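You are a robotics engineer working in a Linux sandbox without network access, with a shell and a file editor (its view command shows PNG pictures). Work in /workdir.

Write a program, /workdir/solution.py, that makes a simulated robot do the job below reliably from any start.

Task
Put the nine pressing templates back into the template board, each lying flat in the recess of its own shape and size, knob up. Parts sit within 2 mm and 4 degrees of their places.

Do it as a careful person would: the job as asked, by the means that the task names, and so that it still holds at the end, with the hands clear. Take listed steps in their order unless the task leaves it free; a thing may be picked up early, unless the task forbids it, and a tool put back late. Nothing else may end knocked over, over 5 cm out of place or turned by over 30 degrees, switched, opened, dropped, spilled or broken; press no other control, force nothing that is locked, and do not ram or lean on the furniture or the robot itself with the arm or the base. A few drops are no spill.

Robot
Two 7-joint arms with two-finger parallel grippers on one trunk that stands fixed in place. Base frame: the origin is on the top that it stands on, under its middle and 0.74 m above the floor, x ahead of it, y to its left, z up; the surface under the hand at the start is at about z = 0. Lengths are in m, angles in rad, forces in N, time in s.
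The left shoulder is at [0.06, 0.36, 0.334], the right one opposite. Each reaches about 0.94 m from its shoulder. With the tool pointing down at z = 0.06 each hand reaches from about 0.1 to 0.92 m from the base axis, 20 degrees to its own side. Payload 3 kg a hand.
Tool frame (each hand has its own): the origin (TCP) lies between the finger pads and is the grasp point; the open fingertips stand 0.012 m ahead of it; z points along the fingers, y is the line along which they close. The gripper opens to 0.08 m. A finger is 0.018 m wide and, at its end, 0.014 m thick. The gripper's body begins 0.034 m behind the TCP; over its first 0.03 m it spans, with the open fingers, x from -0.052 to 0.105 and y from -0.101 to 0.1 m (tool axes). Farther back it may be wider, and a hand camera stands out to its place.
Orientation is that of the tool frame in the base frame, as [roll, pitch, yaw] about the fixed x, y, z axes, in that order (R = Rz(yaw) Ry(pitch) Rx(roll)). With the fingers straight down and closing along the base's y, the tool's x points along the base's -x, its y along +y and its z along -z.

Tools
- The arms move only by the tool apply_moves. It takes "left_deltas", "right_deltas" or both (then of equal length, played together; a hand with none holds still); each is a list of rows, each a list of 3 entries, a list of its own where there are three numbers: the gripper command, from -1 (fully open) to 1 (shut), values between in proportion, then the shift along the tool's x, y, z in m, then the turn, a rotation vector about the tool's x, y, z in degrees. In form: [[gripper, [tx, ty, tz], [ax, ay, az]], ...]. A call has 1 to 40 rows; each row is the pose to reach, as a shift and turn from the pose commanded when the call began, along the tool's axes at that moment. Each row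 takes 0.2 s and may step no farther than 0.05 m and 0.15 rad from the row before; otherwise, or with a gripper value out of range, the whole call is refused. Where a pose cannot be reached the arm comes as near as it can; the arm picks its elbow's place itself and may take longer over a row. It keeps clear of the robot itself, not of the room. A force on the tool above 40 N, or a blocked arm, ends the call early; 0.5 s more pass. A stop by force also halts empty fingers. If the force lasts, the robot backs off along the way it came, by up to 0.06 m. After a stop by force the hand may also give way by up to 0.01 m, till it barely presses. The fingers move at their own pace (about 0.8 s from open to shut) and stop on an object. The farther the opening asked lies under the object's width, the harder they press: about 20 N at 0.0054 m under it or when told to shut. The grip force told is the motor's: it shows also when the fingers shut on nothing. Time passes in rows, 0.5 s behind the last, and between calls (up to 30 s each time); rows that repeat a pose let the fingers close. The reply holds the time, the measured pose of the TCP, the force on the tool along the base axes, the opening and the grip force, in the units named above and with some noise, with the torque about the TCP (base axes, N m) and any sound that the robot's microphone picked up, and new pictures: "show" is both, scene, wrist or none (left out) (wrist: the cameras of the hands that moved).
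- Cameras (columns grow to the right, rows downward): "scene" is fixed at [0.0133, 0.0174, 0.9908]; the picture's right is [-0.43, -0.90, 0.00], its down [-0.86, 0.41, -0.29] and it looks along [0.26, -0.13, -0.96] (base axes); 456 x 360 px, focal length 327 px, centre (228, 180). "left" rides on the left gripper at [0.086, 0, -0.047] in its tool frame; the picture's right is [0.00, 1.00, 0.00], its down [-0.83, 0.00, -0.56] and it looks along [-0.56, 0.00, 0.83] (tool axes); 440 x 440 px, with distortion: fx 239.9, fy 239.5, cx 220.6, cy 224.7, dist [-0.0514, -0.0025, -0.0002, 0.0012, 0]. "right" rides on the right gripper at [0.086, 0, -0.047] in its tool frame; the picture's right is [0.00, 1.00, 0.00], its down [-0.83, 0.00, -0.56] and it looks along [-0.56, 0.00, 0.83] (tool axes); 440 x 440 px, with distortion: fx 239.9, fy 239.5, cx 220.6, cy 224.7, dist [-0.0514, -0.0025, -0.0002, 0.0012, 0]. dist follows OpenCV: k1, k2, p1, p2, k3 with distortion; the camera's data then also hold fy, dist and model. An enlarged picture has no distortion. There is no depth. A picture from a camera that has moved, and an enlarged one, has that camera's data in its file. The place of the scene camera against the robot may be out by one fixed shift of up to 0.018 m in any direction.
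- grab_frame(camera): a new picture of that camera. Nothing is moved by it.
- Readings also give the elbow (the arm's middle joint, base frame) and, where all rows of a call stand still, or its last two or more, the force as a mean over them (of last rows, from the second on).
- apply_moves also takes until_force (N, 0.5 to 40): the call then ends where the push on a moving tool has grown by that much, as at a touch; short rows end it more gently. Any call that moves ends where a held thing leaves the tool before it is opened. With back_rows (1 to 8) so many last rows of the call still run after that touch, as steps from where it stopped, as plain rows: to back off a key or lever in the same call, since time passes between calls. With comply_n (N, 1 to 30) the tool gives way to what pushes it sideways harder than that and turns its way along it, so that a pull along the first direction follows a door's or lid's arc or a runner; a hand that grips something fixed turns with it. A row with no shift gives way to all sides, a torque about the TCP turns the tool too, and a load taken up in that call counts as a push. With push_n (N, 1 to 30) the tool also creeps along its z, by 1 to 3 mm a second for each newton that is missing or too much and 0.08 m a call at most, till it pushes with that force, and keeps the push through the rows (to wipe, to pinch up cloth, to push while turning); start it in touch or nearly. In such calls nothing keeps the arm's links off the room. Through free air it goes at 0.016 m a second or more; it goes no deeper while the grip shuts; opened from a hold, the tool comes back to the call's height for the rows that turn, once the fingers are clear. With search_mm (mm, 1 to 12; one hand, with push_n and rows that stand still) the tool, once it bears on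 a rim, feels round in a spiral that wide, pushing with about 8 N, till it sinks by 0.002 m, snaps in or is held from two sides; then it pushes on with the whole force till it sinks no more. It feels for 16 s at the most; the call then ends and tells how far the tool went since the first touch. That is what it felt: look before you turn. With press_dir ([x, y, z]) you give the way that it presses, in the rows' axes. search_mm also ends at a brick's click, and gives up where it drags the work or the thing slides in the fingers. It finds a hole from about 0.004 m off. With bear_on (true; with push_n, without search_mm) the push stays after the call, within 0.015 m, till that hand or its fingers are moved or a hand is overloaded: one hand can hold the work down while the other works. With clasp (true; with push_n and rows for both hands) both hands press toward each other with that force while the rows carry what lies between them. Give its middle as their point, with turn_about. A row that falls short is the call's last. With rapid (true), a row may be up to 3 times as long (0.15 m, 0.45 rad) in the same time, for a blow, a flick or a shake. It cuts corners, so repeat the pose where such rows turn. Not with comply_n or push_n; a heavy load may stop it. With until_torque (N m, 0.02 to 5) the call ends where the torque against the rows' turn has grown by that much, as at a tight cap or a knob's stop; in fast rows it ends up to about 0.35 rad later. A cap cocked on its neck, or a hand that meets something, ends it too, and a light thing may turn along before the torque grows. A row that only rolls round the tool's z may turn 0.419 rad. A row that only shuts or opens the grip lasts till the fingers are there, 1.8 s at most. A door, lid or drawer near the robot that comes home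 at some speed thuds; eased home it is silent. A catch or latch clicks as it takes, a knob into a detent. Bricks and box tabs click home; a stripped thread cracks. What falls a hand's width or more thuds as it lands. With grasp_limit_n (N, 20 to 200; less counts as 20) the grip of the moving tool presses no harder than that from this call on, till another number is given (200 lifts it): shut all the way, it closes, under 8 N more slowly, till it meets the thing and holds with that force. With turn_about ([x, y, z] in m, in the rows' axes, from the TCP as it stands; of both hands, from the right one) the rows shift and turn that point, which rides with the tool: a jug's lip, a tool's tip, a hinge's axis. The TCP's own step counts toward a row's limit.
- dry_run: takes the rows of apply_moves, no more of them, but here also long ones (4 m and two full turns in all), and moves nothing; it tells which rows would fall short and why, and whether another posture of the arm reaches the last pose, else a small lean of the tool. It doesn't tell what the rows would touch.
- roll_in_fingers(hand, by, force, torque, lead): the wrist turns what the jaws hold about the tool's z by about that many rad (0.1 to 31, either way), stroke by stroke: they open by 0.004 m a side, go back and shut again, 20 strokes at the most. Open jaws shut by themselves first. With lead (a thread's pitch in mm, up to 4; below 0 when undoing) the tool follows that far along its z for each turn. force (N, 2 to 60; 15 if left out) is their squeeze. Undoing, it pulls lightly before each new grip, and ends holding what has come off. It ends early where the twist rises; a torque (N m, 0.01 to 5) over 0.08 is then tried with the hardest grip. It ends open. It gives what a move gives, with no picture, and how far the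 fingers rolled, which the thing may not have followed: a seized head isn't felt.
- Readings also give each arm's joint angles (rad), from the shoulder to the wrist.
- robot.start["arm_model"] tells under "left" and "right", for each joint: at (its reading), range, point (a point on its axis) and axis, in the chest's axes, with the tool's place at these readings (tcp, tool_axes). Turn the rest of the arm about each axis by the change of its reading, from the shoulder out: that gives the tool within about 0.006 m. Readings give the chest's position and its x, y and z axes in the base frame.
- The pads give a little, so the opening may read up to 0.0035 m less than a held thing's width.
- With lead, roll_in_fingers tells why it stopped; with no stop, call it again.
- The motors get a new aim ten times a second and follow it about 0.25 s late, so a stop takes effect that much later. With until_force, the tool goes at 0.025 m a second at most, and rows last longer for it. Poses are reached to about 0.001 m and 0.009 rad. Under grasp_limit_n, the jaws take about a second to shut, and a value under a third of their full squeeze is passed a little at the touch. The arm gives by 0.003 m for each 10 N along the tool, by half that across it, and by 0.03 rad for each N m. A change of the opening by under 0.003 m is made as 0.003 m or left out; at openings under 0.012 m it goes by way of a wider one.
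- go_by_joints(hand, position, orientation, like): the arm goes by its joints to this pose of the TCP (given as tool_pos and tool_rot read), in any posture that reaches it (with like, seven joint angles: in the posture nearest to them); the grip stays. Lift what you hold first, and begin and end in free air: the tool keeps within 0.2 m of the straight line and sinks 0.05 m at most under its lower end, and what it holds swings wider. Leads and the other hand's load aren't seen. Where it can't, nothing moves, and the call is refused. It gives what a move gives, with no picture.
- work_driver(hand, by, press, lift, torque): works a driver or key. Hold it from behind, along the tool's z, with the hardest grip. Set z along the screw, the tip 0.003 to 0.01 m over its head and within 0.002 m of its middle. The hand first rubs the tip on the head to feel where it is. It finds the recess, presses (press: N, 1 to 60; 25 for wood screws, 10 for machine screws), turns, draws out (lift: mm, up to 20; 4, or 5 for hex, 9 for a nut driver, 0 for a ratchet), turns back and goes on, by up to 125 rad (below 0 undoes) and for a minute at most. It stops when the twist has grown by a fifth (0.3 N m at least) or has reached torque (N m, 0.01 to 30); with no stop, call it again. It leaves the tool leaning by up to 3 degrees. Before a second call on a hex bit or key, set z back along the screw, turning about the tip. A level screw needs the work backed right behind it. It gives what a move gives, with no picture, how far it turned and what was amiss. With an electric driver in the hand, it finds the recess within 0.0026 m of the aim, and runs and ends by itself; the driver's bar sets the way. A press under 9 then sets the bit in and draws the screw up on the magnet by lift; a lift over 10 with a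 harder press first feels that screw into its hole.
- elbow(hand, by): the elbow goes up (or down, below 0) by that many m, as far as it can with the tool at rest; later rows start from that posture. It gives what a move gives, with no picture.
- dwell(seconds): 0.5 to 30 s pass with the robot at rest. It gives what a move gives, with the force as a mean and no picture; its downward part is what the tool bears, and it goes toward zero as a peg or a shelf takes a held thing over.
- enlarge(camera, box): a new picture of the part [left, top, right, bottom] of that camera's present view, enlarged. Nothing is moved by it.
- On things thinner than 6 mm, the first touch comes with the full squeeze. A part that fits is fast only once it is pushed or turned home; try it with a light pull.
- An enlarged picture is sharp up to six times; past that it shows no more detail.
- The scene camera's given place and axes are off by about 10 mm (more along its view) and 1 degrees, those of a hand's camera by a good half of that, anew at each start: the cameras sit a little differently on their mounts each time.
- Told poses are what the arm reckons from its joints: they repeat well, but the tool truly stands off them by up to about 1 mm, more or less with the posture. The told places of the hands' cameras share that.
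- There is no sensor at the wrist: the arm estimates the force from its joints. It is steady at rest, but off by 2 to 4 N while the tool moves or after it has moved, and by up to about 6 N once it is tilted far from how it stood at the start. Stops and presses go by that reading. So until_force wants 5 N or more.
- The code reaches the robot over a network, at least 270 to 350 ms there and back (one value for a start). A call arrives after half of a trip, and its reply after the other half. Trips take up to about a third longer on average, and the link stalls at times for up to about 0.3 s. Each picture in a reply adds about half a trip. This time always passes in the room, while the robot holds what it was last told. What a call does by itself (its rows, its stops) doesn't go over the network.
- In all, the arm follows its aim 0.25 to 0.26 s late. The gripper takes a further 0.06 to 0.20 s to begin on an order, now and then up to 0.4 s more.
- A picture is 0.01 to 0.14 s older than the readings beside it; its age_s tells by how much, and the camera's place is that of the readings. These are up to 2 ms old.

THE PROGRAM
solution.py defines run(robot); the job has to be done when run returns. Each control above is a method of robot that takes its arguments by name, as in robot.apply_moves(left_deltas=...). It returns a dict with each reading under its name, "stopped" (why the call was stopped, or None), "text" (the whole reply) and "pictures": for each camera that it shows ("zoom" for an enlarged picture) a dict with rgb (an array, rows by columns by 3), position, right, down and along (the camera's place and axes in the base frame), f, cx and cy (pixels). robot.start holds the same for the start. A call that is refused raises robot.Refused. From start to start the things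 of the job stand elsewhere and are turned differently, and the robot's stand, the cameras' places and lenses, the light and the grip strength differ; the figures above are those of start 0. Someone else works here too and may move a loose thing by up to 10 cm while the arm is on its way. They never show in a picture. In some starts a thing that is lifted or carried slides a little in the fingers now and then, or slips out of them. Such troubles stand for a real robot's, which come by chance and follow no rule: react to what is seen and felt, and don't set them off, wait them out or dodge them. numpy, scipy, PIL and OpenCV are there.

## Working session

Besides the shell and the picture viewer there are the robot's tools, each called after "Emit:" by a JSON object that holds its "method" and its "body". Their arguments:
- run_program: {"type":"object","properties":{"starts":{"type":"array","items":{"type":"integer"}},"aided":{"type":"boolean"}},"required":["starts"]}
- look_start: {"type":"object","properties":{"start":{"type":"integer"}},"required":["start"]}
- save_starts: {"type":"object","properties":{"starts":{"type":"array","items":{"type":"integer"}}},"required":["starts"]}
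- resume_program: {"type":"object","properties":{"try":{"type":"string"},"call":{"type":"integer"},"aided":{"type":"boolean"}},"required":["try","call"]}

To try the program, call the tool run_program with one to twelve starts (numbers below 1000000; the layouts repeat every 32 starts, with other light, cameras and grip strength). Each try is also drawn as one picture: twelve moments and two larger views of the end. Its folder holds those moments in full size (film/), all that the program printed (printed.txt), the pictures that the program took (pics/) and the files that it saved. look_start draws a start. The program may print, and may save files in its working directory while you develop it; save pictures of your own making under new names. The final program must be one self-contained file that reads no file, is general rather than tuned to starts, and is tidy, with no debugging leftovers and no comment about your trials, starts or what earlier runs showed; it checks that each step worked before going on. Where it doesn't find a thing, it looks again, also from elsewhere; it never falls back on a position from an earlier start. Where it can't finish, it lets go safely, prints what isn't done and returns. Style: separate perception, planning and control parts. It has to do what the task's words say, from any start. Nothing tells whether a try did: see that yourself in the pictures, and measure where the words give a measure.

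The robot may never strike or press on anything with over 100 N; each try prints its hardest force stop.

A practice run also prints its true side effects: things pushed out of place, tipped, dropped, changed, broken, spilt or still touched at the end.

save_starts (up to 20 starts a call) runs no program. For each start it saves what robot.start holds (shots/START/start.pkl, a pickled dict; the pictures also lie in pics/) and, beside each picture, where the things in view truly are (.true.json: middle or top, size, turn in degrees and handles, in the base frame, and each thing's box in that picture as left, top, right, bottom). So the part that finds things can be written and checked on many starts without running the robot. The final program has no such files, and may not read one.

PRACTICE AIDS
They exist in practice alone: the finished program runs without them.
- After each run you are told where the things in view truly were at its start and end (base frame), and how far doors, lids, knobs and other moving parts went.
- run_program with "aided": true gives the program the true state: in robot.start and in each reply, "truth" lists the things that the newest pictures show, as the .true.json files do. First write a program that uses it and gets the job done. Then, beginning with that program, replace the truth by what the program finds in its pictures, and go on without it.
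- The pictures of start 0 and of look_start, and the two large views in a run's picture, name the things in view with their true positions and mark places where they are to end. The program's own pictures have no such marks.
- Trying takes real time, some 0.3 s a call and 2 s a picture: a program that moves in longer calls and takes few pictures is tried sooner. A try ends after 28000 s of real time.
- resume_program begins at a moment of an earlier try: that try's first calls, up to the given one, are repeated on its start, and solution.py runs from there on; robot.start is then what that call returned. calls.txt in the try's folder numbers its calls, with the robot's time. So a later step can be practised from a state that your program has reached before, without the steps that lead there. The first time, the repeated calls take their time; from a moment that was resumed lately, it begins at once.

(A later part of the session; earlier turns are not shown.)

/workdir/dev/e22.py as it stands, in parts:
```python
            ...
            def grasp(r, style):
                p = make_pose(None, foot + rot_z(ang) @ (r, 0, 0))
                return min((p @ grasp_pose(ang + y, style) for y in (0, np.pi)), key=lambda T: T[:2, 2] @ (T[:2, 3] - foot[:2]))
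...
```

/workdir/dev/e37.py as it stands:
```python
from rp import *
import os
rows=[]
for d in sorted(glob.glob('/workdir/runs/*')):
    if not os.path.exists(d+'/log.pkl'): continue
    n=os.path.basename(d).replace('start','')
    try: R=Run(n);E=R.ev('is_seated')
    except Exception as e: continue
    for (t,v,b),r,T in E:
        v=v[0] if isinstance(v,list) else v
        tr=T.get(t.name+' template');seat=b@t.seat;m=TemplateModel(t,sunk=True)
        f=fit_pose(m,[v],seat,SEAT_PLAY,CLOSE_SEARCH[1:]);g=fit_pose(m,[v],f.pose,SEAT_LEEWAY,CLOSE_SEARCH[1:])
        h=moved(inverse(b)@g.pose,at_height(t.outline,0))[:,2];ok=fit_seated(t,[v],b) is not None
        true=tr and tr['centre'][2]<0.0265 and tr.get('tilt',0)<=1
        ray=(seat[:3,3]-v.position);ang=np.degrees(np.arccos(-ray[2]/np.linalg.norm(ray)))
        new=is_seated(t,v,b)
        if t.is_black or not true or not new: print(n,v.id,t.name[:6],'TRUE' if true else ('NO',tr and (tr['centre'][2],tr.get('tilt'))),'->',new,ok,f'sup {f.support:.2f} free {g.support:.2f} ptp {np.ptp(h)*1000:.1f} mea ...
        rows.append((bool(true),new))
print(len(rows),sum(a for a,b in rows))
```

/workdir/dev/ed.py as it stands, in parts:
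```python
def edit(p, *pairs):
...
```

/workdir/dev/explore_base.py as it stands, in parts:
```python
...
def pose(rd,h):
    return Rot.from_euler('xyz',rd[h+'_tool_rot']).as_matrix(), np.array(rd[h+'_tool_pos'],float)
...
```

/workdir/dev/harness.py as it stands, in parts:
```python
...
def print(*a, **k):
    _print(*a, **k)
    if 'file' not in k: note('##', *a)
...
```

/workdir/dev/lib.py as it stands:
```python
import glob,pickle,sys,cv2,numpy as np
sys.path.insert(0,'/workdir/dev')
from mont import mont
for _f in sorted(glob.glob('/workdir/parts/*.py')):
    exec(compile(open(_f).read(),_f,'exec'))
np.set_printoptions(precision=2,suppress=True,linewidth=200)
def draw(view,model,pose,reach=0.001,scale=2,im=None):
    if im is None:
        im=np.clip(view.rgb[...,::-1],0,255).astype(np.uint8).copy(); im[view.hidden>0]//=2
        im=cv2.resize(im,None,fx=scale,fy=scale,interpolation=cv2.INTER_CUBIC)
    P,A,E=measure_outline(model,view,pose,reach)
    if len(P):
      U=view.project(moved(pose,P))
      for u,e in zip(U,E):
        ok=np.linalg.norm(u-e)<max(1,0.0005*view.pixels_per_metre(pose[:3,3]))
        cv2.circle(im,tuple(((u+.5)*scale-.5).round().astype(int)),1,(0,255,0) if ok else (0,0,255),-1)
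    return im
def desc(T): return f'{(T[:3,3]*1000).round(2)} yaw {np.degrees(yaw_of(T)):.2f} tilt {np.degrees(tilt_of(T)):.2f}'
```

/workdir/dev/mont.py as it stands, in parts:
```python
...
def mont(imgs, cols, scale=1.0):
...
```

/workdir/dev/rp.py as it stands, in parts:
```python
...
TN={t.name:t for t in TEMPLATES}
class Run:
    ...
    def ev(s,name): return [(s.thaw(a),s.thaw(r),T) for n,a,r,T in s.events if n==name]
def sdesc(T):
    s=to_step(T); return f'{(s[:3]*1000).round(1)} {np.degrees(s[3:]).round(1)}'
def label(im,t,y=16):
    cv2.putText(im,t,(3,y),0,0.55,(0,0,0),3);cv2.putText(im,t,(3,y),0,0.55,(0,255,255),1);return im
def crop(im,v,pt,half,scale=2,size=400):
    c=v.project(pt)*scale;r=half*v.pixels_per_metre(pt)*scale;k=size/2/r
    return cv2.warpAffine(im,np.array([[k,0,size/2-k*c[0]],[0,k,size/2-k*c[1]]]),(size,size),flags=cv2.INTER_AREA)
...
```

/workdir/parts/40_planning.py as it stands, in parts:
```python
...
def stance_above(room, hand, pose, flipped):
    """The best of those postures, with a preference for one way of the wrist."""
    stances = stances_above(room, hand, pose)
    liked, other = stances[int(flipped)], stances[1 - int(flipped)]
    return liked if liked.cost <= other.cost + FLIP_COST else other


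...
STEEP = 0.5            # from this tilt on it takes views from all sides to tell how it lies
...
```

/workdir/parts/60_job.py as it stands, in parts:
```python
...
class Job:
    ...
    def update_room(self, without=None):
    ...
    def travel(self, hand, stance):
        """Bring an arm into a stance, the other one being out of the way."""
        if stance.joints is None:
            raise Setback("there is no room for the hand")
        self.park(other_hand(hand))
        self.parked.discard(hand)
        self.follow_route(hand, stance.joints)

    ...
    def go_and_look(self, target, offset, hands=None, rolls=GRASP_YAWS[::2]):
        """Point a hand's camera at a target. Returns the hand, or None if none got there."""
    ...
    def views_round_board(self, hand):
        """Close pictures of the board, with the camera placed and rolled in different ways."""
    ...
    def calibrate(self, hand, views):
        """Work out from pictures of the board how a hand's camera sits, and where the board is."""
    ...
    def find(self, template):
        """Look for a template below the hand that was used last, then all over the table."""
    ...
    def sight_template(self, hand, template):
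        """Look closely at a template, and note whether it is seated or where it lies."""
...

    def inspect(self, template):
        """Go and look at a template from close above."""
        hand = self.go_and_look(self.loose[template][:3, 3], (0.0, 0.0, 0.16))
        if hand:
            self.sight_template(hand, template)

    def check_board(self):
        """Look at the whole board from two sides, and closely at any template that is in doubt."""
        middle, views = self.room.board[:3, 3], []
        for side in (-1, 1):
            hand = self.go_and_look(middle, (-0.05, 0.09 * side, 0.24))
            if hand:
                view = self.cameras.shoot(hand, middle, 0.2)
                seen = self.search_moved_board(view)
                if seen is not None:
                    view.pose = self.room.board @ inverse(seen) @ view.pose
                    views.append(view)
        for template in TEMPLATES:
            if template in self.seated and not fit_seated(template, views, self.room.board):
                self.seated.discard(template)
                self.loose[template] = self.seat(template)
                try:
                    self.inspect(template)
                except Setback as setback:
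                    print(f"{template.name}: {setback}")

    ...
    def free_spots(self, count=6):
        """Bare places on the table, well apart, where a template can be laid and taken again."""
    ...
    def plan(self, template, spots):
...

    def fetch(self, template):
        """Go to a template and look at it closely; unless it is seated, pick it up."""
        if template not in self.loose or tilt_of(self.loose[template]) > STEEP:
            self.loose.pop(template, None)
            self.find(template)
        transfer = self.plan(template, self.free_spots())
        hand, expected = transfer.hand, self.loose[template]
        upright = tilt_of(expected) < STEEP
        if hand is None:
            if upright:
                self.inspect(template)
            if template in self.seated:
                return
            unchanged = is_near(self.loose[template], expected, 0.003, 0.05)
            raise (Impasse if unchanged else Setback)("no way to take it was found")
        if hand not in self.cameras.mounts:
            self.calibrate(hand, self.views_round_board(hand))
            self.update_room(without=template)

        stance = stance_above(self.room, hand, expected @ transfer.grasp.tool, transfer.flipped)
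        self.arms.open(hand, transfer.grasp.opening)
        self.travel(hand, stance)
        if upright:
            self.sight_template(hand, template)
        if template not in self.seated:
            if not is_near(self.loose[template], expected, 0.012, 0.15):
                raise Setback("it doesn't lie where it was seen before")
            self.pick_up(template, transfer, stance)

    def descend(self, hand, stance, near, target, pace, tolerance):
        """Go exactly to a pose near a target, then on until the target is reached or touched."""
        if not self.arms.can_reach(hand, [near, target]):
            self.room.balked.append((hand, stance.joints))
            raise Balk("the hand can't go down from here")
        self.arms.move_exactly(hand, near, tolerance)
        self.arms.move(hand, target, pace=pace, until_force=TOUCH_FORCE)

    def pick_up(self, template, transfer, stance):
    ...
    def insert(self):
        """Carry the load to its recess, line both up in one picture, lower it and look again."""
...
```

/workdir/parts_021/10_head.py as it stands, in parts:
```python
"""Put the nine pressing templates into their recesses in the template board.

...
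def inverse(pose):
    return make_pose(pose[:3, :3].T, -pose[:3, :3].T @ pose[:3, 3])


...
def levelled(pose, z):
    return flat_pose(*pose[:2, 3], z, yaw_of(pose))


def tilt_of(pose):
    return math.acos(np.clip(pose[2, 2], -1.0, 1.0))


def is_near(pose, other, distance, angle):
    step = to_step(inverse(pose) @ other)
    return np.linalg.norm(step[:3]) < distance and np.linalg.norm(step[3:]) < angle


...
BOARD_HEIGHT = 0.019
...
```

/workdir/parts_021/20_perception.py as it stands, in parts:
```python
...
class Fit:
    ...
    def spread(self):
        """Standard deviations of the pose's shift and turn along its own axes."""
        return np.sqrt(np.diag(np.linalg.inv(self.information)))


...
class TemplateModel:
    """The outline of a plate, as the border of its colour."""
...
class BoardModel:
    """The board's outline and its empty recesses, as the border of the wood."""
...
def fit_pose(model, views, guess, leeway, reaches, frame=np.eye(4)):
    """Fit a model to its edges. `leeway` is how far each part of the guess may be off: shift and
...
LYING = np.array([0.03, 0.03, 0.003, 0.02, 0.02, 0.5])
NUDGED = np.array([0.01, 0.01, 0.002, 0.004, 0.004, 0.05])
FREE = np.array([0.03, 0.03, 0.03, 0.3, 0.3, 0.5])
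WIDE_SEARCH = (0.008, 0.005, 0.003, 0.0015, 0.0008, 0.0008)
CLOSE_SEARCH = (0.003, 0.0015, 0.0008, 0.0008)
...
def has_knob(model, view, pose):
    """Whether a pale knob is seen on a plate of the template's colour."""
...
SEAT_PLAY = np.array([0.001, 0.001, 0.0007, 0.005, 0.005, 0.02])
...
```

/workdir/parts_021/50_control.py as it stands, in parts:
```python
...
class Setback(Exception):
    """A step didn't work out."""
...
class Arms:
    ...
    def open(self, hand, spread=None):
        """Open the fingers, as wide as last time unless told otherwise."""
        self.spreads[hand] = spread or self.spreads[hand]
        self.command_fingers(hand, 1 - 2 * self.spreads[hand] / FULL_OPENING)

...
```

View /workdir/view/a.png

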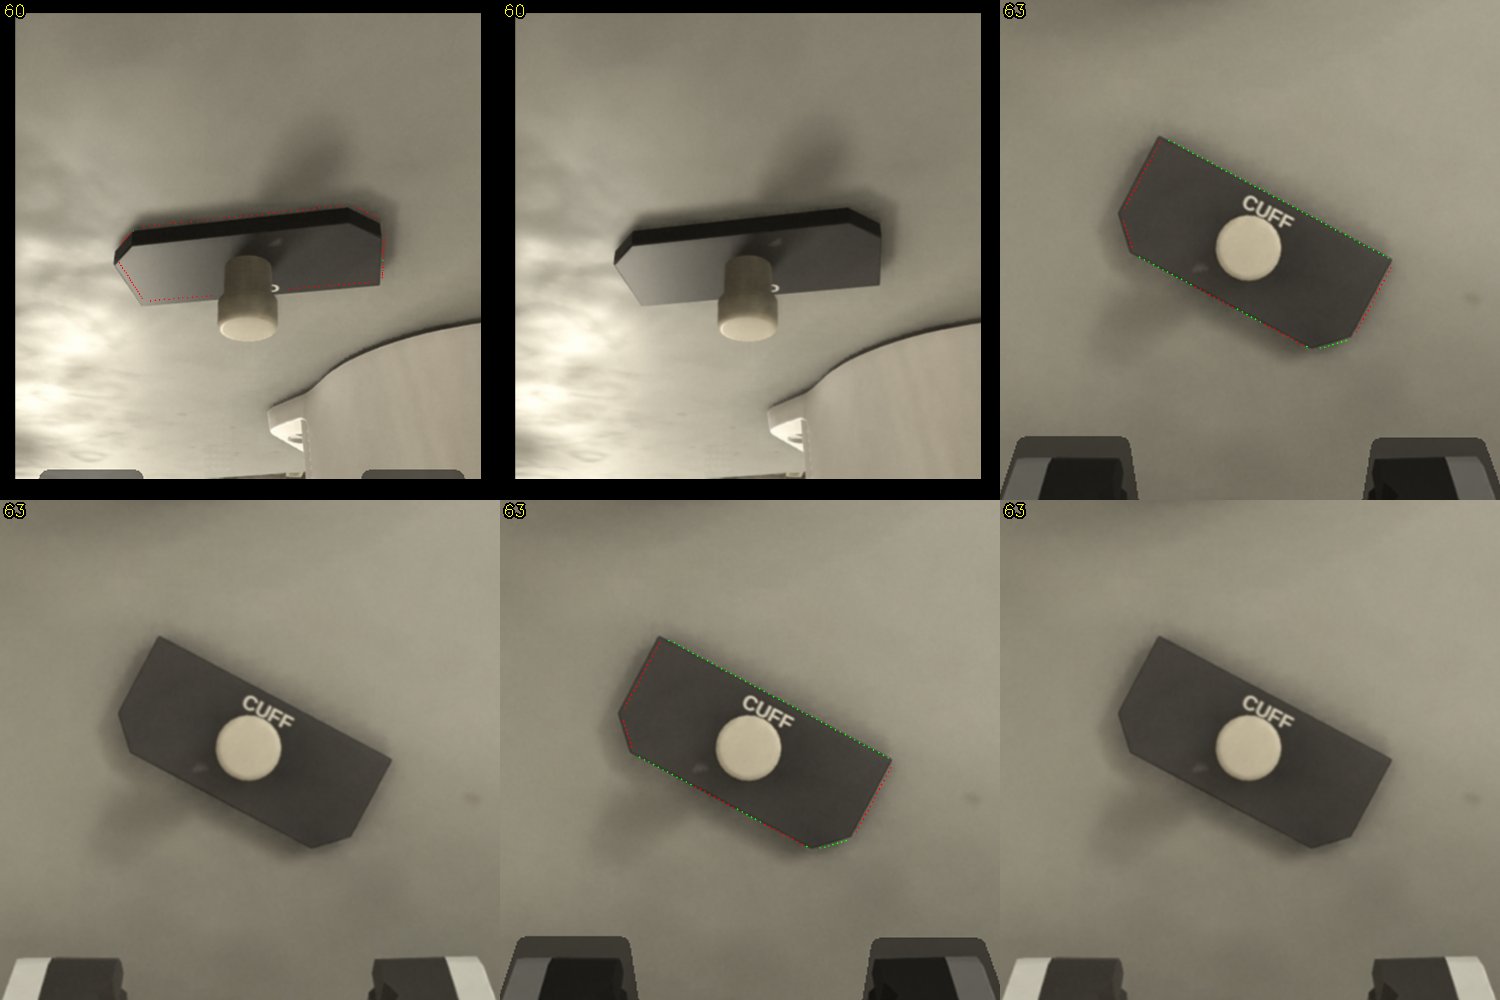

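```bash
cd /workdir/dev && cat > e44.py <<'EOF'
from rp import *
R=Run('22_8');ims=[];t=TN['cuff'];m=TemplateModel(t,sunk=True)
for (tt,views,b),r,T in R.ev('fit_seated'):
    if tt is t and views[0].id <70:
        seat=b@t.seat
        f=fit_pose(m,views,seat,SEAT_PLAY,CLOSE_SEARCH[1:]);print([v.id for v in views],f.support,f.count,sdesc(inverse(seat)@f.pose),[has_knob(m,v,f.pose) for v in views])
        for v in views:
            ims.append(label(crop(draw(v,m,f.pose,0.001,scale=3),v,seat[:3,3],0.05,scale=3,size=500),f'{v.id}'))
cv2.imwrite('../view/a.png',mont(ims[:6],3))
EOF
python3 e44.py; python3 e37.py | cut -c1-170
```

```text
[37] 0.823076923076923 107 [-0.1  0.2  1.1] [-0.   0.1  0.1] [np.True_]
[65, 66] 0.5 130 [-0.3  0.1  0.1] [-0.   0.1 -0.3] [np.True_, np.True_]
[68] 0.8538461538461538 111 [-0.5 -0.1 -0. ] [ 0.   0.  -0.4] [np.True_]
[69] 0.775 93 [0.5 0.2 0.5] [ 0.1 -0.  -0.1] [np.True_]
012_0 22 cuff TRUE -> False False sup 0.89 free 0.93 ptp 0.6 mean -1.0 ang 32 sd [0.66 0.87] [ 0.7 -1.4 -0.9] [-0.1 -0.1  0.5]
012_0 68 medium ('NO', (0.03, 7)) -> False False sup 0.40 free 0.55 ptp 4.6 mean 0.4 ang 30 sd [1.84 1.7 ] [ 0.  -0.6 -0.1] [ 0.   0.  -0.8]
012_0 69 medium ('NO', (0.03, 7)) -> False False sup 0.38 free 0.75 ptp 5.7 mean 2.4 ang 31 sd [1.08 0.57] [-1.4  0.2  0.1] [ 0.   0.  -1.1]
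012_0 72 medium ('NO', (0.03, 8)) -> False False sup 0.16 free 0.31 ptp 1.9 mean 2.2 ang 33 sd [3.25 2.86] [-0.1  0.   0. ] [-0.  -0.   0.3]
012_0 107 medium TRUE -> False True sup 0.71 free 0.63 ptp 0.4 mean -1.0 ang 33 sd [1.92 1.44] [-0.5  1.   0. ] [-0.  -0.1 -0. ]
012_0 107 red co TRUE -> False False sup 0.53 free 0.71 ptp 2.0 mean -0.9 ang 38 sd [1.92 1.08] [-0.1  0.4 -0.1] [-0.  -0.1 -0.1]
012_0 107 round  TRUE -> False False sup 0.00 free 0.00 ptp 0.0 mean -0.0 ang 23 sd [3.44 3.44] [0. 0. 0.] [0. 0. 0.]
012_0 107 cuff TRUE -> False False sup 0.64 free 0.61 ptp 1.2 mean -0.5 ang 37 sd [2.36 0.92] [ 0.7  0.6 -0.3] [-0. -0. -0.]
012_0 111 small  TRUE -> False False sup 1.00 free 1.00 ptp 1.1 mean -0.7 ang 41 sd [1.55 1.47] [-0.9  0.1  0.1] [-0.  -0.   0.2]
012_0 111 medium TRUE -> False True sup 0.77 free 0.77 ptp 0.8 mean -1.2 ang 32 sd [1.78 1.26] [-0.4  1.1 -0. ] [-0.  -0.1 -0.1]
012_0 111 red co TRUE -> False True sup 0.74 free 0.73 ptp 1.8 mean -1.2 ang 36 sd [2.03 1.13] [-0.6  0.6  0. ] [-0.  -0.1 -0.5]
012_0 111 round  TRUE -> False False sup 0.00 free 0.00 ptp 0.0 mean -0.0 ang 22 sd [3.44 3.44] [0. 0. 0.] [0. 0. 0.]
012_0 111 cuff TRUE -> False False sup 0.65 free 0.63 ptp 0.7 mean -0.6 ang 35 sd [2.47 0.95] [ 0.8  0.8 -0.3] [-0.  -0.   0.2]
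012_0 115 medium TRUE -> False True sup 0.73 free 0.68 ptp 0.9 mean -0.7 ang 32 sd [2.47 1.64] [-0.4  1.1  0. ] [-0.  -0.1  0. ]
012_0 115 red co TRUE -> False True sup 0.63 free 0.67 ptp 1.8 mean -1.5 ang 37 sd [2.01 1.41] [-0.5  0.7  0. ] [-0.  -0.1 -0.3]
012_0 115 round  TRUE -> False False sup 0.00 free 0.00 ptp 0.0 mean -0.0 ang 23 sd [3.44 3.44] [0. 0. 0.] [0. 0. 0.]
012_0 115 cuff TRUE -> False False sup 0.62 free 0.62 ptp 0.6 mean -0.6 ang 36 sd [2.41 0.95] [ 0.6  0.9 -0.4] [-0.  -0.1 -0. ]
015_0 33 cuff TRUE -> True True sup 0.72 free 0.86 ptp 1.5 mean 2.1 ang 19 sd [1.64 1.05] [-0.2 -0.   0.6] [ 0.  -0.   0.6]
015_24 48 cuff TRUE -> True True sup 0.76 free 0.76 ptp 0.0 mean -0.0 ang 39 sd [0.61 1.05] [ 0.4 -0.3 -0.1] [ 0.  -0.   0.1]
015_24 65 cuff TRUE -> True True sup 0.93 free 0.98 ptp 2.3 mean -0.0 ang 2 sd [2.43 1.74] [ 0.3  0.4 -0.1] [-0.  0. -0.]
015_24 75 cuff TRUE -> True True sup 0.62 free 0.65 ptp 0.7 mean -0.4 ang 1 sd [2.59 2.72] [ 0.4  0.4 -0.1] [-0.  -0.   0.1]
015_24 77 cuff TRUE -> True True sup 0.85 free 0.85 ptp 0.2 mean -0.2 ang 32 sd [0.77 1.11] [ 0.2 -0.1 -0.2] [-0.  -0.   0.1]
015_24 84 cuff TRUE -> True True sup 0.92 free 0.96 ptp 1.9 mean -0.1 ang 2 sd [2.44 1.76] [ 0.3  0.4 -0.1] [-0.  0. -0.]
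015_6 49 cuff TRUE -> True True sup 0.97 free 0.98 ptp 0.7 mean 2.1 ang 19 sd [1.59 1.01] [0.7 0.4 1.4] [ 0.1  0.1 -0.1]
017_12 56 cuff TRUE -> False True sup 0.82 free 0.93 ptp 3.8 mean 0.9 ang 19 sd [1.49 1.  ] [ 0.2  0.8 -0.1] [ 0.  -0.1  0.1]
017_12 60 cuff TRUE -> True True sup 1.00 free 1.00 ptp 1.4 mean 0.4 ang 43 sd [0.56 0.71] [0.2 0.3 0.6] [ 0.1 -0.2  0. ]
017_12 145 cuff TRUE -> True True sup 0.80 free 0.99 ptp 1.6 mean 2.4 ang 42 sd [0.6  0.77] [0.3 0.8 0. ] [-0.1 -0.  -0. ]
017_12 153 cuff TRUE -> True True sup 0.69 free 0.80 ptp 1.4 mean 0.5 ang 42 sd [1.08 1.18] [ 0.5  1.  -0.2] [-0.1  0.   0.2]
017_12 158 cuff TRUE -> True True sup 0.61 free 0.75 ptp 1.2 mean 0.4 ang 42 sd [1.25 1.18] [-0.3  1.  -0.4] [-0. -0. -0.]
017_12 286 cuff TRUE -> True True sup 0.61 free 0.76 ptp 1.5 mean 0.4 ang 42 sd [1.25 1.15] [-0.3  1.1 -0.4] [-0. -0. -0.]
017_12 289 cuff TRUE -> False True sup 0.65 free 0.82 ptp 4.9 mean 1.9 ang 42 sd [0.78 1.09] [-0.4  0.9 -0.3] [-0. -0. -0.]
017_13 30 cuff TRUE -> True True sup 0.90 free 0.92 ptp 1.7 mean -0.7 ang 33 sd [1.15 0.65] [-0.8 -0.  -0.1] [0.1 0.1 0.2]
017_13 73 cuff TRUE -> True True sup 0.62 free 0.62 ptp 0.3 mean -0.6 ang 1 sd [2.52 3.1 ] [-0.5  0.5 -0.4] [-0.   0.   0.2]
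017_20 68 cuff TRUE -> True True sup 0.93 free 0.96 ptp 0.2 mean 0.5 ang 29 sd [0.72 1.2 ] [-0.5 -0.8  0.2] [0.1 0.  0.1]
017_6 46 cuff TRUE -> True True sup 0.99 free 0.99 ptp 1.2 mean 1.1 ang 19 sd [1.78 0.97] [-0.1  0.3  1. ] [ 0.1  0.  -0.4]
018_24 168 cuff TRUE -> True True sup 0.82 free 0.83 ptp 0.1 mean 0.2 ang 31 sd [0.89 1.14] [-0.1  0.4  0.2] [0. 0. 0.]
019_0 71 cuff TRUE -> True True sup 0.92 free 0.97 ptp 0.3 mean 1.4 ang 20 sd [0.98 1.57] [ 0.4 -0.3  0.6] [ 0.1 -0.   0.2]
019_0 148 cuff TRUE -> True True sup 0.92 free 0.98 ptp 5.7 mean 1.3 ang 1 sd [2.41 1.66] [ 0.5 -0.4  0.1] [ 0.  -0.   0.2]
020_17 166 red co TRUE -> False True sup 0.71 free 0.72 ptp 0.5 mean 0.1 ang 41 sd [1.14 2.32] [0.  0.6 0.4] [ 0.1  0.  -0.2]
020_5 181 medium TRUE -> False True sup 0.68 free 0.68 ptp 1.1 mean 0.5 ang 1 sd [2.78 2.29] [-0.3  0.8  0.2] [-0.  0.  0.]
020_5 278 medium TRUE -> False True sup 0.69 free 0.69 ptp 0.4 mean 0.4 ang 1 sd [2.8  2.53] [0.4 0.8 0.2] [0. 0. 0.]
021_17 47 cuff TRUE -> True True sup 1.00 free 1.00 ptp 0.4 mean -0.6 ang 31 sd [0.86 0.82] [-0.9 -0.3 -0.3] [ 0.1 -0.   0. ]
021_17 109 red co TRUE -> False True sup 0.65 free 0.63 ptp 0.4 mean 0.5 ang 43 sd [1.26 1.11] [0.2 0.4 0.4] [ 0.  -0.  -0.1]
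021_25 69 cuff TRUE -> True True sup 0.97 free 0.99 ptp 0.5 mean 1.8 ang 33 sd [0.7  0.86] [ 0.2 -1.   1. ] [ 0.  -0.1 -0.2]
021_25 95 cuff TRUE -> True True sup 0.61 free 0.61 ptp 0.4 mean -0.5 ang 1 sd [2.73 3.27] [ 0.1  0.4 -0.3] [-0. -0. -0.]
021_5 42 cuff TRUE -> True True sup 1.00 free 1.00 ptp 0.6 mean 0.9 ang 30 sd [0.56 0.99] [ 0.3 -0.5  0.7] [0.  0.  0.4]
021_5 86 cuff TRUE -> True True sup 1.00 free 1.00 ptp 1.1 mean -0.2 ang 1 sd [2.29 1.7 ] [ 0.2 -0.3 -0.2] [-0.   0.   0.4]
022_18 95 cuff TRUE -> True True sup 1.00 free 0.98 ptp 0.4 mean 2.0 ang 48 sd [0.46 0.61] [ 0.4 -1.   0.5] [0.1 0.1 0.8]
022_23 34 cuff TRUE -> True True sup 0.98 free 0.98 ptp 0.5 mean -0.4 ang 29 sd [0.74 0.95] [ 0.  -0.4 -0.2] [0.  0.  0.3]
022_26 30 cuff TRUE -> True True sup 0.98 free 0.97 ptp 1.0 mean 0.5 ang 32 sd [0.77 0.97] [ 0.3 -0.7  0.7] [ 0.1 -0.1  0.3]
022_26 66 cuff TRUE -> True True sup 0.75 free 0.92 ptp 2.3 mean 2.5 ang 2 sd [2.59 1.9 ] [-0.1  0.2  1.1] [ 0. -0.  0.]
022_29 48 cuff TRUE -> True True sup 0.87 free 0.86 ptp 1.0 mean 0.3 ang 16 sd [1.6  1.56] [0.2 0.1 0.3] [0.  0.  0.1]
022_29 76 cuff TRUE -> True True sup 0.68 free 0.95 ptp 0.3 mean 2.9 ang 0 sd [2.51 1.9 ] [0.4 0.4 0.5] [-0. -0.  0.]
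022_8 37 cuff TRUE -> True True sup 0.82 free 0.86 ptp 1.5 mean 2.6 ang 19 sd [2.79 1.16] [-0.1  0.2  1.1] [-0.   0.1  0.1]
022_8 68 cuff TRUE -> False True sup 0.85 free 0.97 ptp 3.8 mean 0.7 ang 1 sd [2.32 1.68] [-0.5 -0.1 -0. ] [ 0.   0.  -0.4]
022_8 69 cuff TRUE -> True True sup 0.78 free 0.87 ptp 1.2 mean 3.1 ang 19 sd [1.02 1.35] [0.5 0.2 0.5] [ 0.1 -0.  -0.1]
022_8 73 cuff TRUE -> False True sup 0.80 free 0.95 ptp 3.5 mean 0.8 ang 1 sd [2.34 1.68] [-0.6 -0.2 -0. ] [ 0.   0.  -0.4]
022_8 74 cuff TRUE -> True True sup 0.77 free 0.92 ptp 1.3 mean 3.1 ang 19 sd [1.05 1.27] [0.4 0.2 0.5] [ 0.1 -0.  -0.1]
022_8 78 cuff TRUE -> False True sup 0.83 free 0.95 ptp 3.8 mean 0.6 ang 1 sd [2.38 1.72] [-0.5 -0.1 -0. ] [ 0.   0.  -0.4]
022_9 46 cuff TRUE -> True True sup 0.73 free 0.80 ptp 2.4 mean 0.3 ang 20 sd [1.55 1.35] [-0.   0.3  0.1] [-0.  -0.1  0.4]
298 295
```

View /workdir/view/a.png

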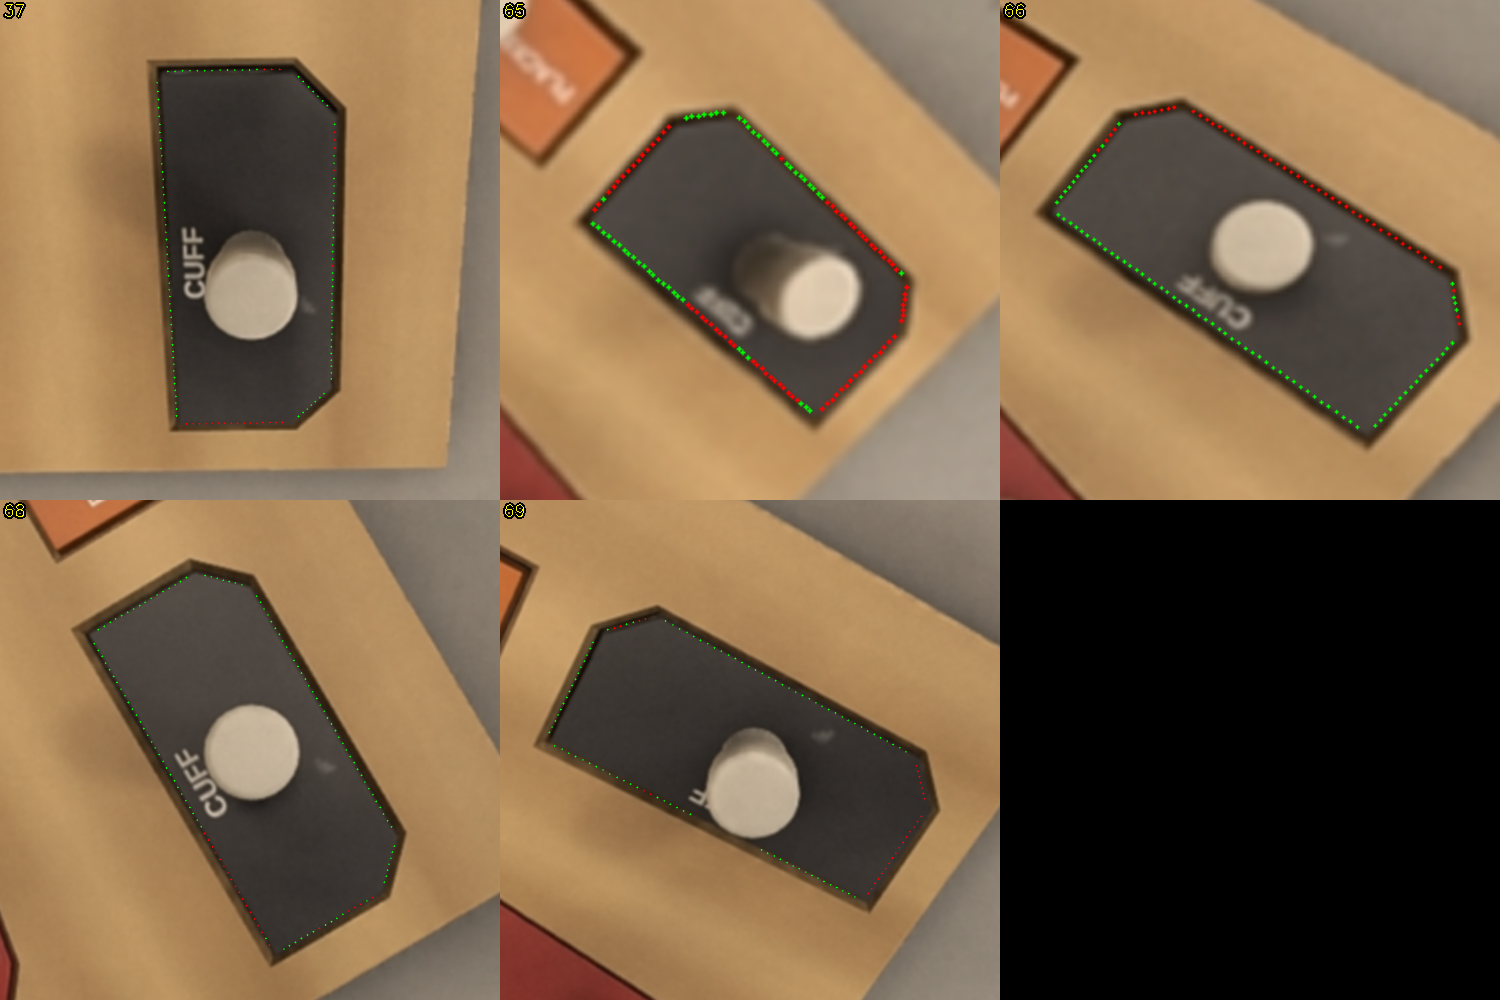

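```bash
cd /workdir && sed -n '86,104p' runs/022_start8/notes.txt | cut -c1-220; grep -n -B12 -A8 "stayed" runs/022_start9/notes.txt | cut -c1-220; grep -h " lower " runs/02[12]*/notes.txt | awk '{print $6}' | sort -n | awk '{a[NR]=$1} END{print NR, a[1], a[int(NR*.1)], a[int(NR*.5)], a[int(NR*.9)], a[NR-5], a[NR-4], a[NR-3],a[NR-2],a[NR-1],a[NR]}'
```

```text
[499s c277 p53] sight_board [ 400.1 -315.    19.3] y-89.3 t0.1 sup 0.95 n117 (0.0s)
[504s c280 p53] lower height 0.2 off [0.  0.4 0.2] [0.1 0.1 0.1] F[-0.4, -1.1, 4.9] q[ 0.95  1.26  0.14  0.81 -0.15  1.07  1.25] (5.1s)
[509s c284 p54] sight_board [ 400.5 -315.    18.8] y-89.2 t0.0 sup 1.00 n39 (0.0s)
[509s c284 p54] is_seated medium pocket True sup 1.00 n107 [0.4 0.1 0.3] [ 0.  -0.1 -0.3] tilt 0.7 TRUE [ 474. -315.   26.] y-90.0 t0 (0.0s)
[509s c284 p54] ## medium pocket: in its recess
[509s c284 p54] plan placket 1.7 left flip 0 lean 0.00 spot None (1.5s)
[517s c288 p55] refit_template placket sup 1.00 n102 [241.4 -34.    0.3] y-179.9 t0.0 TRUE [240. -35.  12.] y-180.0 t0 (0.0s)
[527s c295 p56] fit_grip placket sup 1.00 n48 change [-0.  -1.4  0.6] [-0.4  0.3 -0.3] w0.0146 (0.0s)
[538s c300 p57] fit_grip placket sup 0.67 n33 change [ 0.1  0.7 -0.1] [ 0.1 -0.1  0.3] w0.0146 (0.1s)
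[538s c300 p57] sight_board [ 399.8 -313.8   19.7] y-89.7 t0.2 sup 0.79 n133 (0.0s)
[547s c306 p57] stopped apply_moves stopped in row 7 (left hand): the force on the tool changed by as much as was as
[547s c306 p57] lower height 3.3 off [0.6 0.  3.3] [ 0.1 -0.2 -0.3] F[-2.7, 1.2, 1.3] q[ 0.98  0.96  0.27  1.4  -0.31  0.81 -3.  ] (11.7s)
[547s c306 p57] ## placket: it stayed 3.3 mm above its seat
[552s c310 p58] fit_grip placket sup 0.65 n32 change [-0.  -0.3  0. ] [-0.1  0.  -0. ] w0.0146 (0.1s)
[552s c310 p58] sight_board [ 399.8 -313.8   19.6] y-89.7 t0.2 sup 0.78 n133 (0.0s)
[561s c316 p58] lower height 0.1 off [ 0.3 -0.3  0.1] [ 0.1 -0.2 -0.1] F[-1.0, 0.3, 5.5] q[ 0.97  0.97  0.29  1.4  -0.34  0.81 -2.98] (12.2s)
[566s c320 p59] sight_board [ 399.8 -313.1   19.2] y-89.7 t0.1 sup 0.89 n83 (0.0s)
[566s c320 p59] is_seated placket True sup 1.00 n101 [0.5 0.  0. ] [ 0.1  0.1 -0.2] tilt 1.3 TRUE [ 327. -316.   26.] y-90.0 t0 (0.0s)
[566s c320 p59] ## placket: in its recess
94-[456s c271 p59] ## red collar: in its recess
95-[456s c271 p59] plan green collar 5.6 right flip 0 lean 0.85 spot [237.4  36.4   0. ] y90.0 t0.0 (3.9s)
96-[471s c277 p60] refit_template green collar sup 1.00 n122 [98.5 37.6 -0.6] y-8.1 t0.0 TRUE [98. 36. 12.] y-8.0 t0 (0.1s)
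97-[492s c287 p60] stopped apply_moves stopped in row 12 (right hand): the force on the tool changed by as much as was 
98-[492s c287 p60] lower height -0.2 off [ 0.9  0.5 -0.2] [-0.   0.1 -0.2] F[0.4, 1.3, 1.0] q[ 1.03  0.72  0.15  1.9  -0.13  1.38  0.04] (6.1s)
99-[496s c289 p60] plan green collar 0.3 right flip 0 lean 0.00 spot None (0.5s)
100-[501s c292 p61] refit_template green collar sup 1.00 n108 [237.8  38.2   1.2] y89.8 t0.0 TRUE [239.  37.  12.] y90.0 t0 (0.0s)
101-[511s c299 p62] fit_grip green collar sup 0.85 n70 change [0.4 0.  0. ] [-0.2 -0.2 -0.2] w0.0149 (0.1s)
102-[521s c304 p63] fit_grip green collar sup 0.80 n66 change [-0.7  0.   0.5] [-0.1  0.1 -0.1] w0.0149 (0.1s)
103-[521s c304 p63] sight_board [405.7 -74.4  16.8] y-92.6 t0.1 sup 0.60 n65 (0.0s)
104-[529s c310 p63] stopped apply_moves stopped in row 7 (right hand): the force on the tool changed by as much as was a
105-[529s c310 p63] lower height 3.5 off [-0.6  1.1  3.5] [ 0.1 -0.   0.1] F[2.7, 0.5, 1.2] q[ 0.41  0.3   0.07  2.71 -0.19  0.13 -2.43] (13.6s)
106:[529s c310 p63] ## green collar: it stayed 3.5 mm above its seat
107-[535s c314 p64] fit_grip green collar sup 0.90 n75 change [-0.5  0.5 -0.7] [ 0.4 -0.  -3.8] w0.0146 (0.1s)
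108-[535s c314 p64] sight_board [406.5 -73.9  17.8] y-92.6 t0.0 sup 0.65 n70 (0.0s)
109-[543s c320 p64] stopped apply_moves stopped in row 7 (right hand): the force on the tool changed by as much as was a
110-[543s c320 p64] lower height 3.0 off [-1.   0.8  3. ] [-0.   0.2 -0.1] F[-0.5, 1.8, 4.7] q[ 0.36  0.29  0.12  2.7  -0.21  0.14 -2.48] (11.7s)
111-[549s c324 p65] sight_board [406.9 -73.6  19. ] y-92.6 t0.0 sup 0.92 n48 (0.0s)
112-[549s c324 p65] is_seated green collar True sup 1.00 n108 [-0.1 -0.2  0.7] [-0.  -0.  -0.6] tilt 0.2 TRUE [ 402. -161.   26.] y-93.0 t0 (0.0s)
113-[549s c324 p65] ## green collar: in its recess
114-[555s c327 p66] search_moved_board [407.8 -73.8  19.4] y-92.6 t0.1 (0.4s)
107 -1.8 -0.7 0.3 0.8 1.1 1.1 1.3 3.0 3.3 3.5
```

```bash
cd /workdir/dev && cat > e45.py <<'EOF'
from rp import *
ims=[]
for n,ids in (('22_9',(63,64)),('22_8',(57,))):
  R=Run(n)
  for (v,seated,loose),r,T in R.ev('sight_board'):
    if v.id in ids:
        m=BoardModel(seated,loose)
        im=draw(v,m,r,0.002,scale=2)
        for (t,vv,g),f,_ in R.ev('fit_grip'):
            if vv.id==v.id: im=draw(v,TemplateModel(t),f.pose,0.001,scale=2,im=im)
        ims.append(label(cv2.resize(im,(800,800)),f'{v.id}'))
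cv2.imwrite('../view/a.png',mont([ims[0],ims[2]],2))
EOF
python3 e45.py
```

```text
(no output)
```

View /workdir/view/a.png

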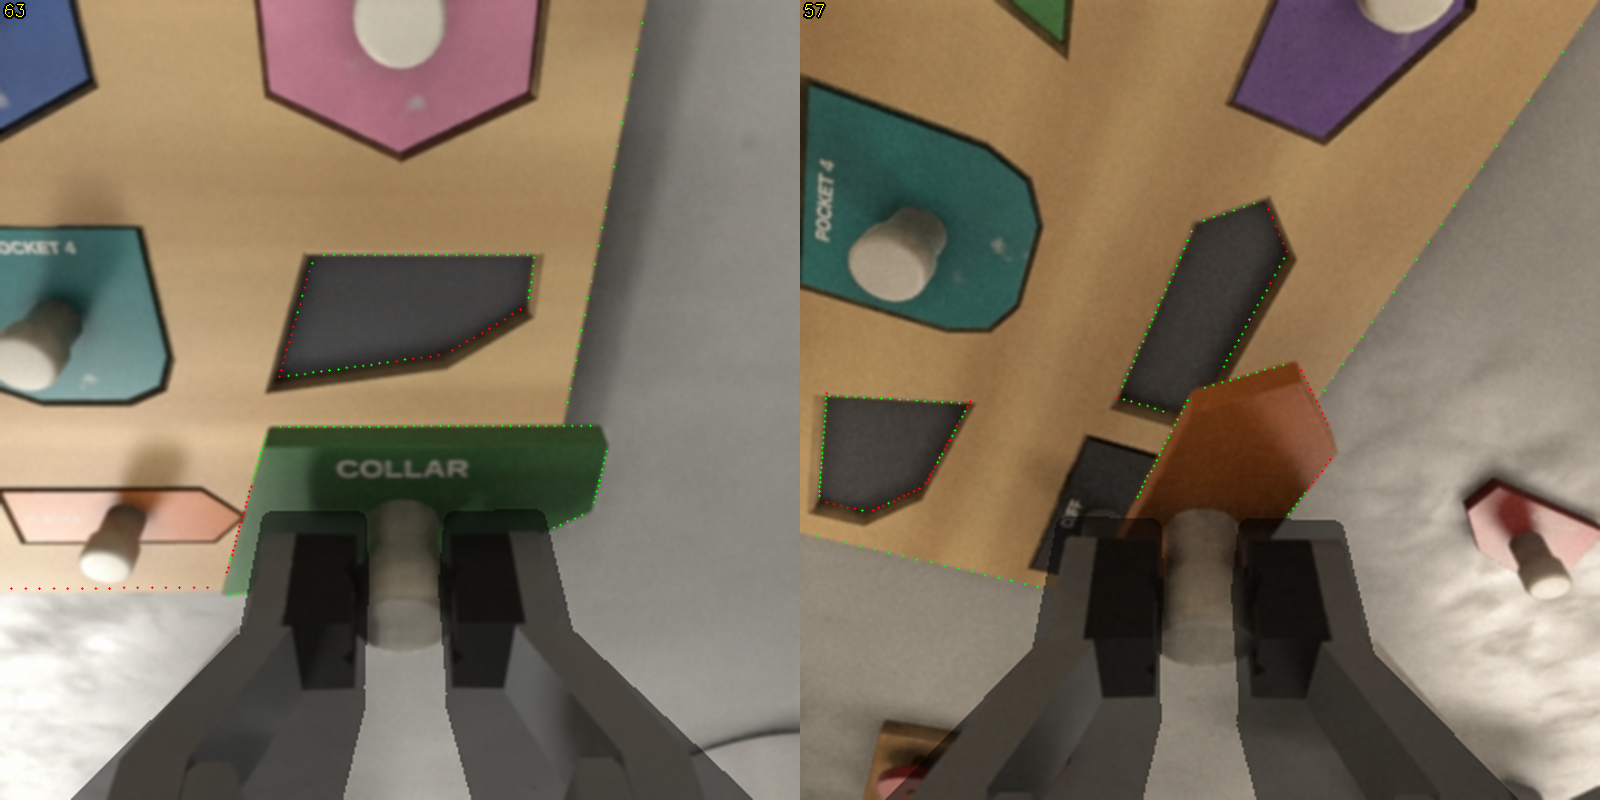

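```bash
cd /workdir/dev && cat > e46.py <<'EOF'
from rp import *
import os
rows=[]
for d in sorted(glob.glob('/workdir/runs/02[12]*')+glob.glob('/workdir/runs/017*')):
    n=os.path.basename(d).replace('start','');R=Run(n)
    for (v,seated,loose),r,T in R.ev('sight_board'):
        if v.opening>0.02: continue
        m=BoardModel(seated,loose);b=T['template board'];
        g=levelled(r,BOARD_HEIGHT)
        f=fit_pose(m,[v],g,NUDGED,WIDE_SEARCH[1:])
        f2=fit_pose(m,[v],g,np.array([0.01,0.01,0.0005,0.002,0.002,0.05]),WIDE_SEARCH[1:])
        t=loose[-1][0];d_=(f2.pose@t.seat-f.pose@t.seat)[:3,3]*1000
        rows.append((f.support,f.count,f.pose[2,3]*1000-19,f.spread()[2]*1000,(f.pose@t.seat)[2,3]*1000-14.5,f2.support,np.linalg.norm(d_[:2]),(f2.pose@t.seat)[2,3]*1000-14.5))
        if f.support<0.75 or np.linalg.norm(d_[:2])>0.4: print(n,v.id,t.name,np.array(rows[-1]))
a=np.array(rows);print(len(a))
for lo,hi in((0,.7),(.7,.8),(.8,.9),(.9,1.1)):
    s=a[(a[:,0]>=lo)&(a[:,0]<hi)];print(lo,len(s),s.mean(0),s.std(0))
EOF
python3 e46.py
```

```text
017_12 47 medium pocket [  0.92 109.     0.9    0.39   0.93   0.88   1.06   0.13]
017_20 66 cuff [  0.74 100.    -0.98   0.36  -1.25   0.73   0.44  -0.54]
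017_20 67 cuff [  0.75 101.    -0.59   0.39  -0.85   0.73   0.32  -0.34]
017_6 45 cuff [ 0.74 93.    0.65  0.61  0.66  0.74  0.04  0.4 ]
017_6 55 flap [  0.74 127.     0.31   0.37   0.36   0.75   0.03   0.25]
021_17 50 large pocket [  0.74 154.     0.27   0.39   0.32   0.76   0.06   0.19]
021_17 114 small pocket [ 0.88 92.    0.77  0.59  0.92  0.79  0.71  0.28]
021_25 68 cuff [  0.74 198.     0.5    0.22   0.68   0.64   0.53   0.09]
021_5 28 green collar [  0.82 204.     1.13   0.32   1.16   0.73   0.41   0.9 ]
021_5 60 flap [  0.67 164.     0.88   0.24   0.81   0.65   0.59  -0.01]
022_23 64 small pocket [ 0.85 84.    0.39  0.61  0.59  0.91  0.54  0.07]
022_26 53 red collar [  0.71 134.     0.42   0.19   0.38   0.7    0.04   0.32]
022_29 47 cuff [  0.7  135.     0.81   0.39   0.79   0.71   0.06   0.59]
022_29 68 medium pocket [ 0.89 83.    1.36  0.61  1.37  0.91  0.64  0.41]
022_29 72 placket [  0.96 127.     1.1    0.57   1.16   0.97   0.49   0.77]
022_8 24 green collar [  0.71 359.     0.97   0.1    0.96   0.69   0.23   0.91]
022_8 32 flap [  0.75 178.     0.6    0.2    0.61   0.75   0.03   0.5 ]
022_8 63 red collar [  0.92 103.     0.82   0.47   0.84   0.8    0.76   0.39]
022_9 45 cuff [  0.74 197.     0.4    0.23   0.65   0.74   0.03   0.47]
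022_9 63 green collar [ 0.61 66.   -1.84  0.92 -1.9   0.6   1.14 -0.07]
022_9 64 green collar [ 0.65 70.   -1.73  0.84 -1.81  0.63  1.16 -0.04]
122
0 3 [  0.64 100.    -0.9    0.66  -0.97   0.63   0.96  -0.04] [ 0.02 45.28  1.25  0.3   1.26  0.02  0.26  0.02]
0.7 35 [  0.76 156.03   0.36   0.34   0.34   0.76   0.12   0.26] [ 0.03 60.42  0.47  0.16  0.5   0.03  0.14  0.33]
0.8 42 [  0.85 190.57   0.45   0.32   0.46   0.85   0.09   0.33] [ 0.03 66.57  0.34  0.13  0.34  0.04  0.16  0.25]
0.9 42 [  0.94 144.29   0.39   0.41   0.42   0.93   0.13   0.27] [ 0.03 40.5   0.31  0.09  0.32  0.05  0.2   0.21]
```

```bash
cd /workdir && cat > /tmp/e.py <<'EOF'
import sys; sys.path.insert(0,'dev')
from ed import edit
edit('parts/20_perception.py',
 ("NUDGED = np.array([0.01, 0.01, 0.002, 0.004, 0.004, 0.05])", "NUDGED = np.array([0.01, 0.01, 0.0009, 0.003, 0.003, 0.05])"))
edit('parts/60_job.py',
 (("    def inspect(self, template):", "    def check_board(self):"),
 '''    def inspect(self, template):
        """Go and look closely at a template, from a second side unless it is seated."""
        for side in (-1, 1):
            if template in self.loose:
                hand = self.go_and_look(self.loose[template][:3, 3], (-0.06, 0.06 * side, 0.14))
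                if hand:
                    self.sight_template(hand, template)

'''),
 (("    def fetch(self, template):", "    def descend("),
 '''    def fetch(self, template):
        """Go to a template and make sure of where it lies; unless it is seated, pick it up."""
        lost = template not in self.loose or tilt_of(self.loose[template]) > STEEP
        if lost:
            self.loose.pop(template, None)
            self.find(template)
        transfer = self.plan(template, self.free_spots())
        hand, expected = transfer.hand, self.loose[template]
        if hand is None:
            if tilt_of(expected) < STEEP:
                self.inspect(template)
            if template in self.seated:
                return
            unchanged = is_near(self.loose[template], expected, 0.003, 0.05)
            raise (Impasse if unchanged else Setback)("no way to take it was found")
        if hand not in self.cameras.mounts:
            self.calibrate(hand, self.views_round_board(hand))
            self.update_room(without=template)

        stance = stance_above(self.room, hand, expected @ transfer.grasp.tool, transfer.flipped)
        self.arms.open(hand, transfer.grasp.opening)
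        self.travel(hand, stance)
        if not lost:
            self.sight_template(hand, template)
        if template not in self.seated:
            if not is_near(self.loose[template], expected, 0.012, 0.15):
                raise Setback("it doesn't lie where it was seen before")
            self.pick_up(template, transfer, stance)

'''))
EOF
python3 /tmp/e.py && sh dev/build.sh
```

```text
2645 solution.py
```

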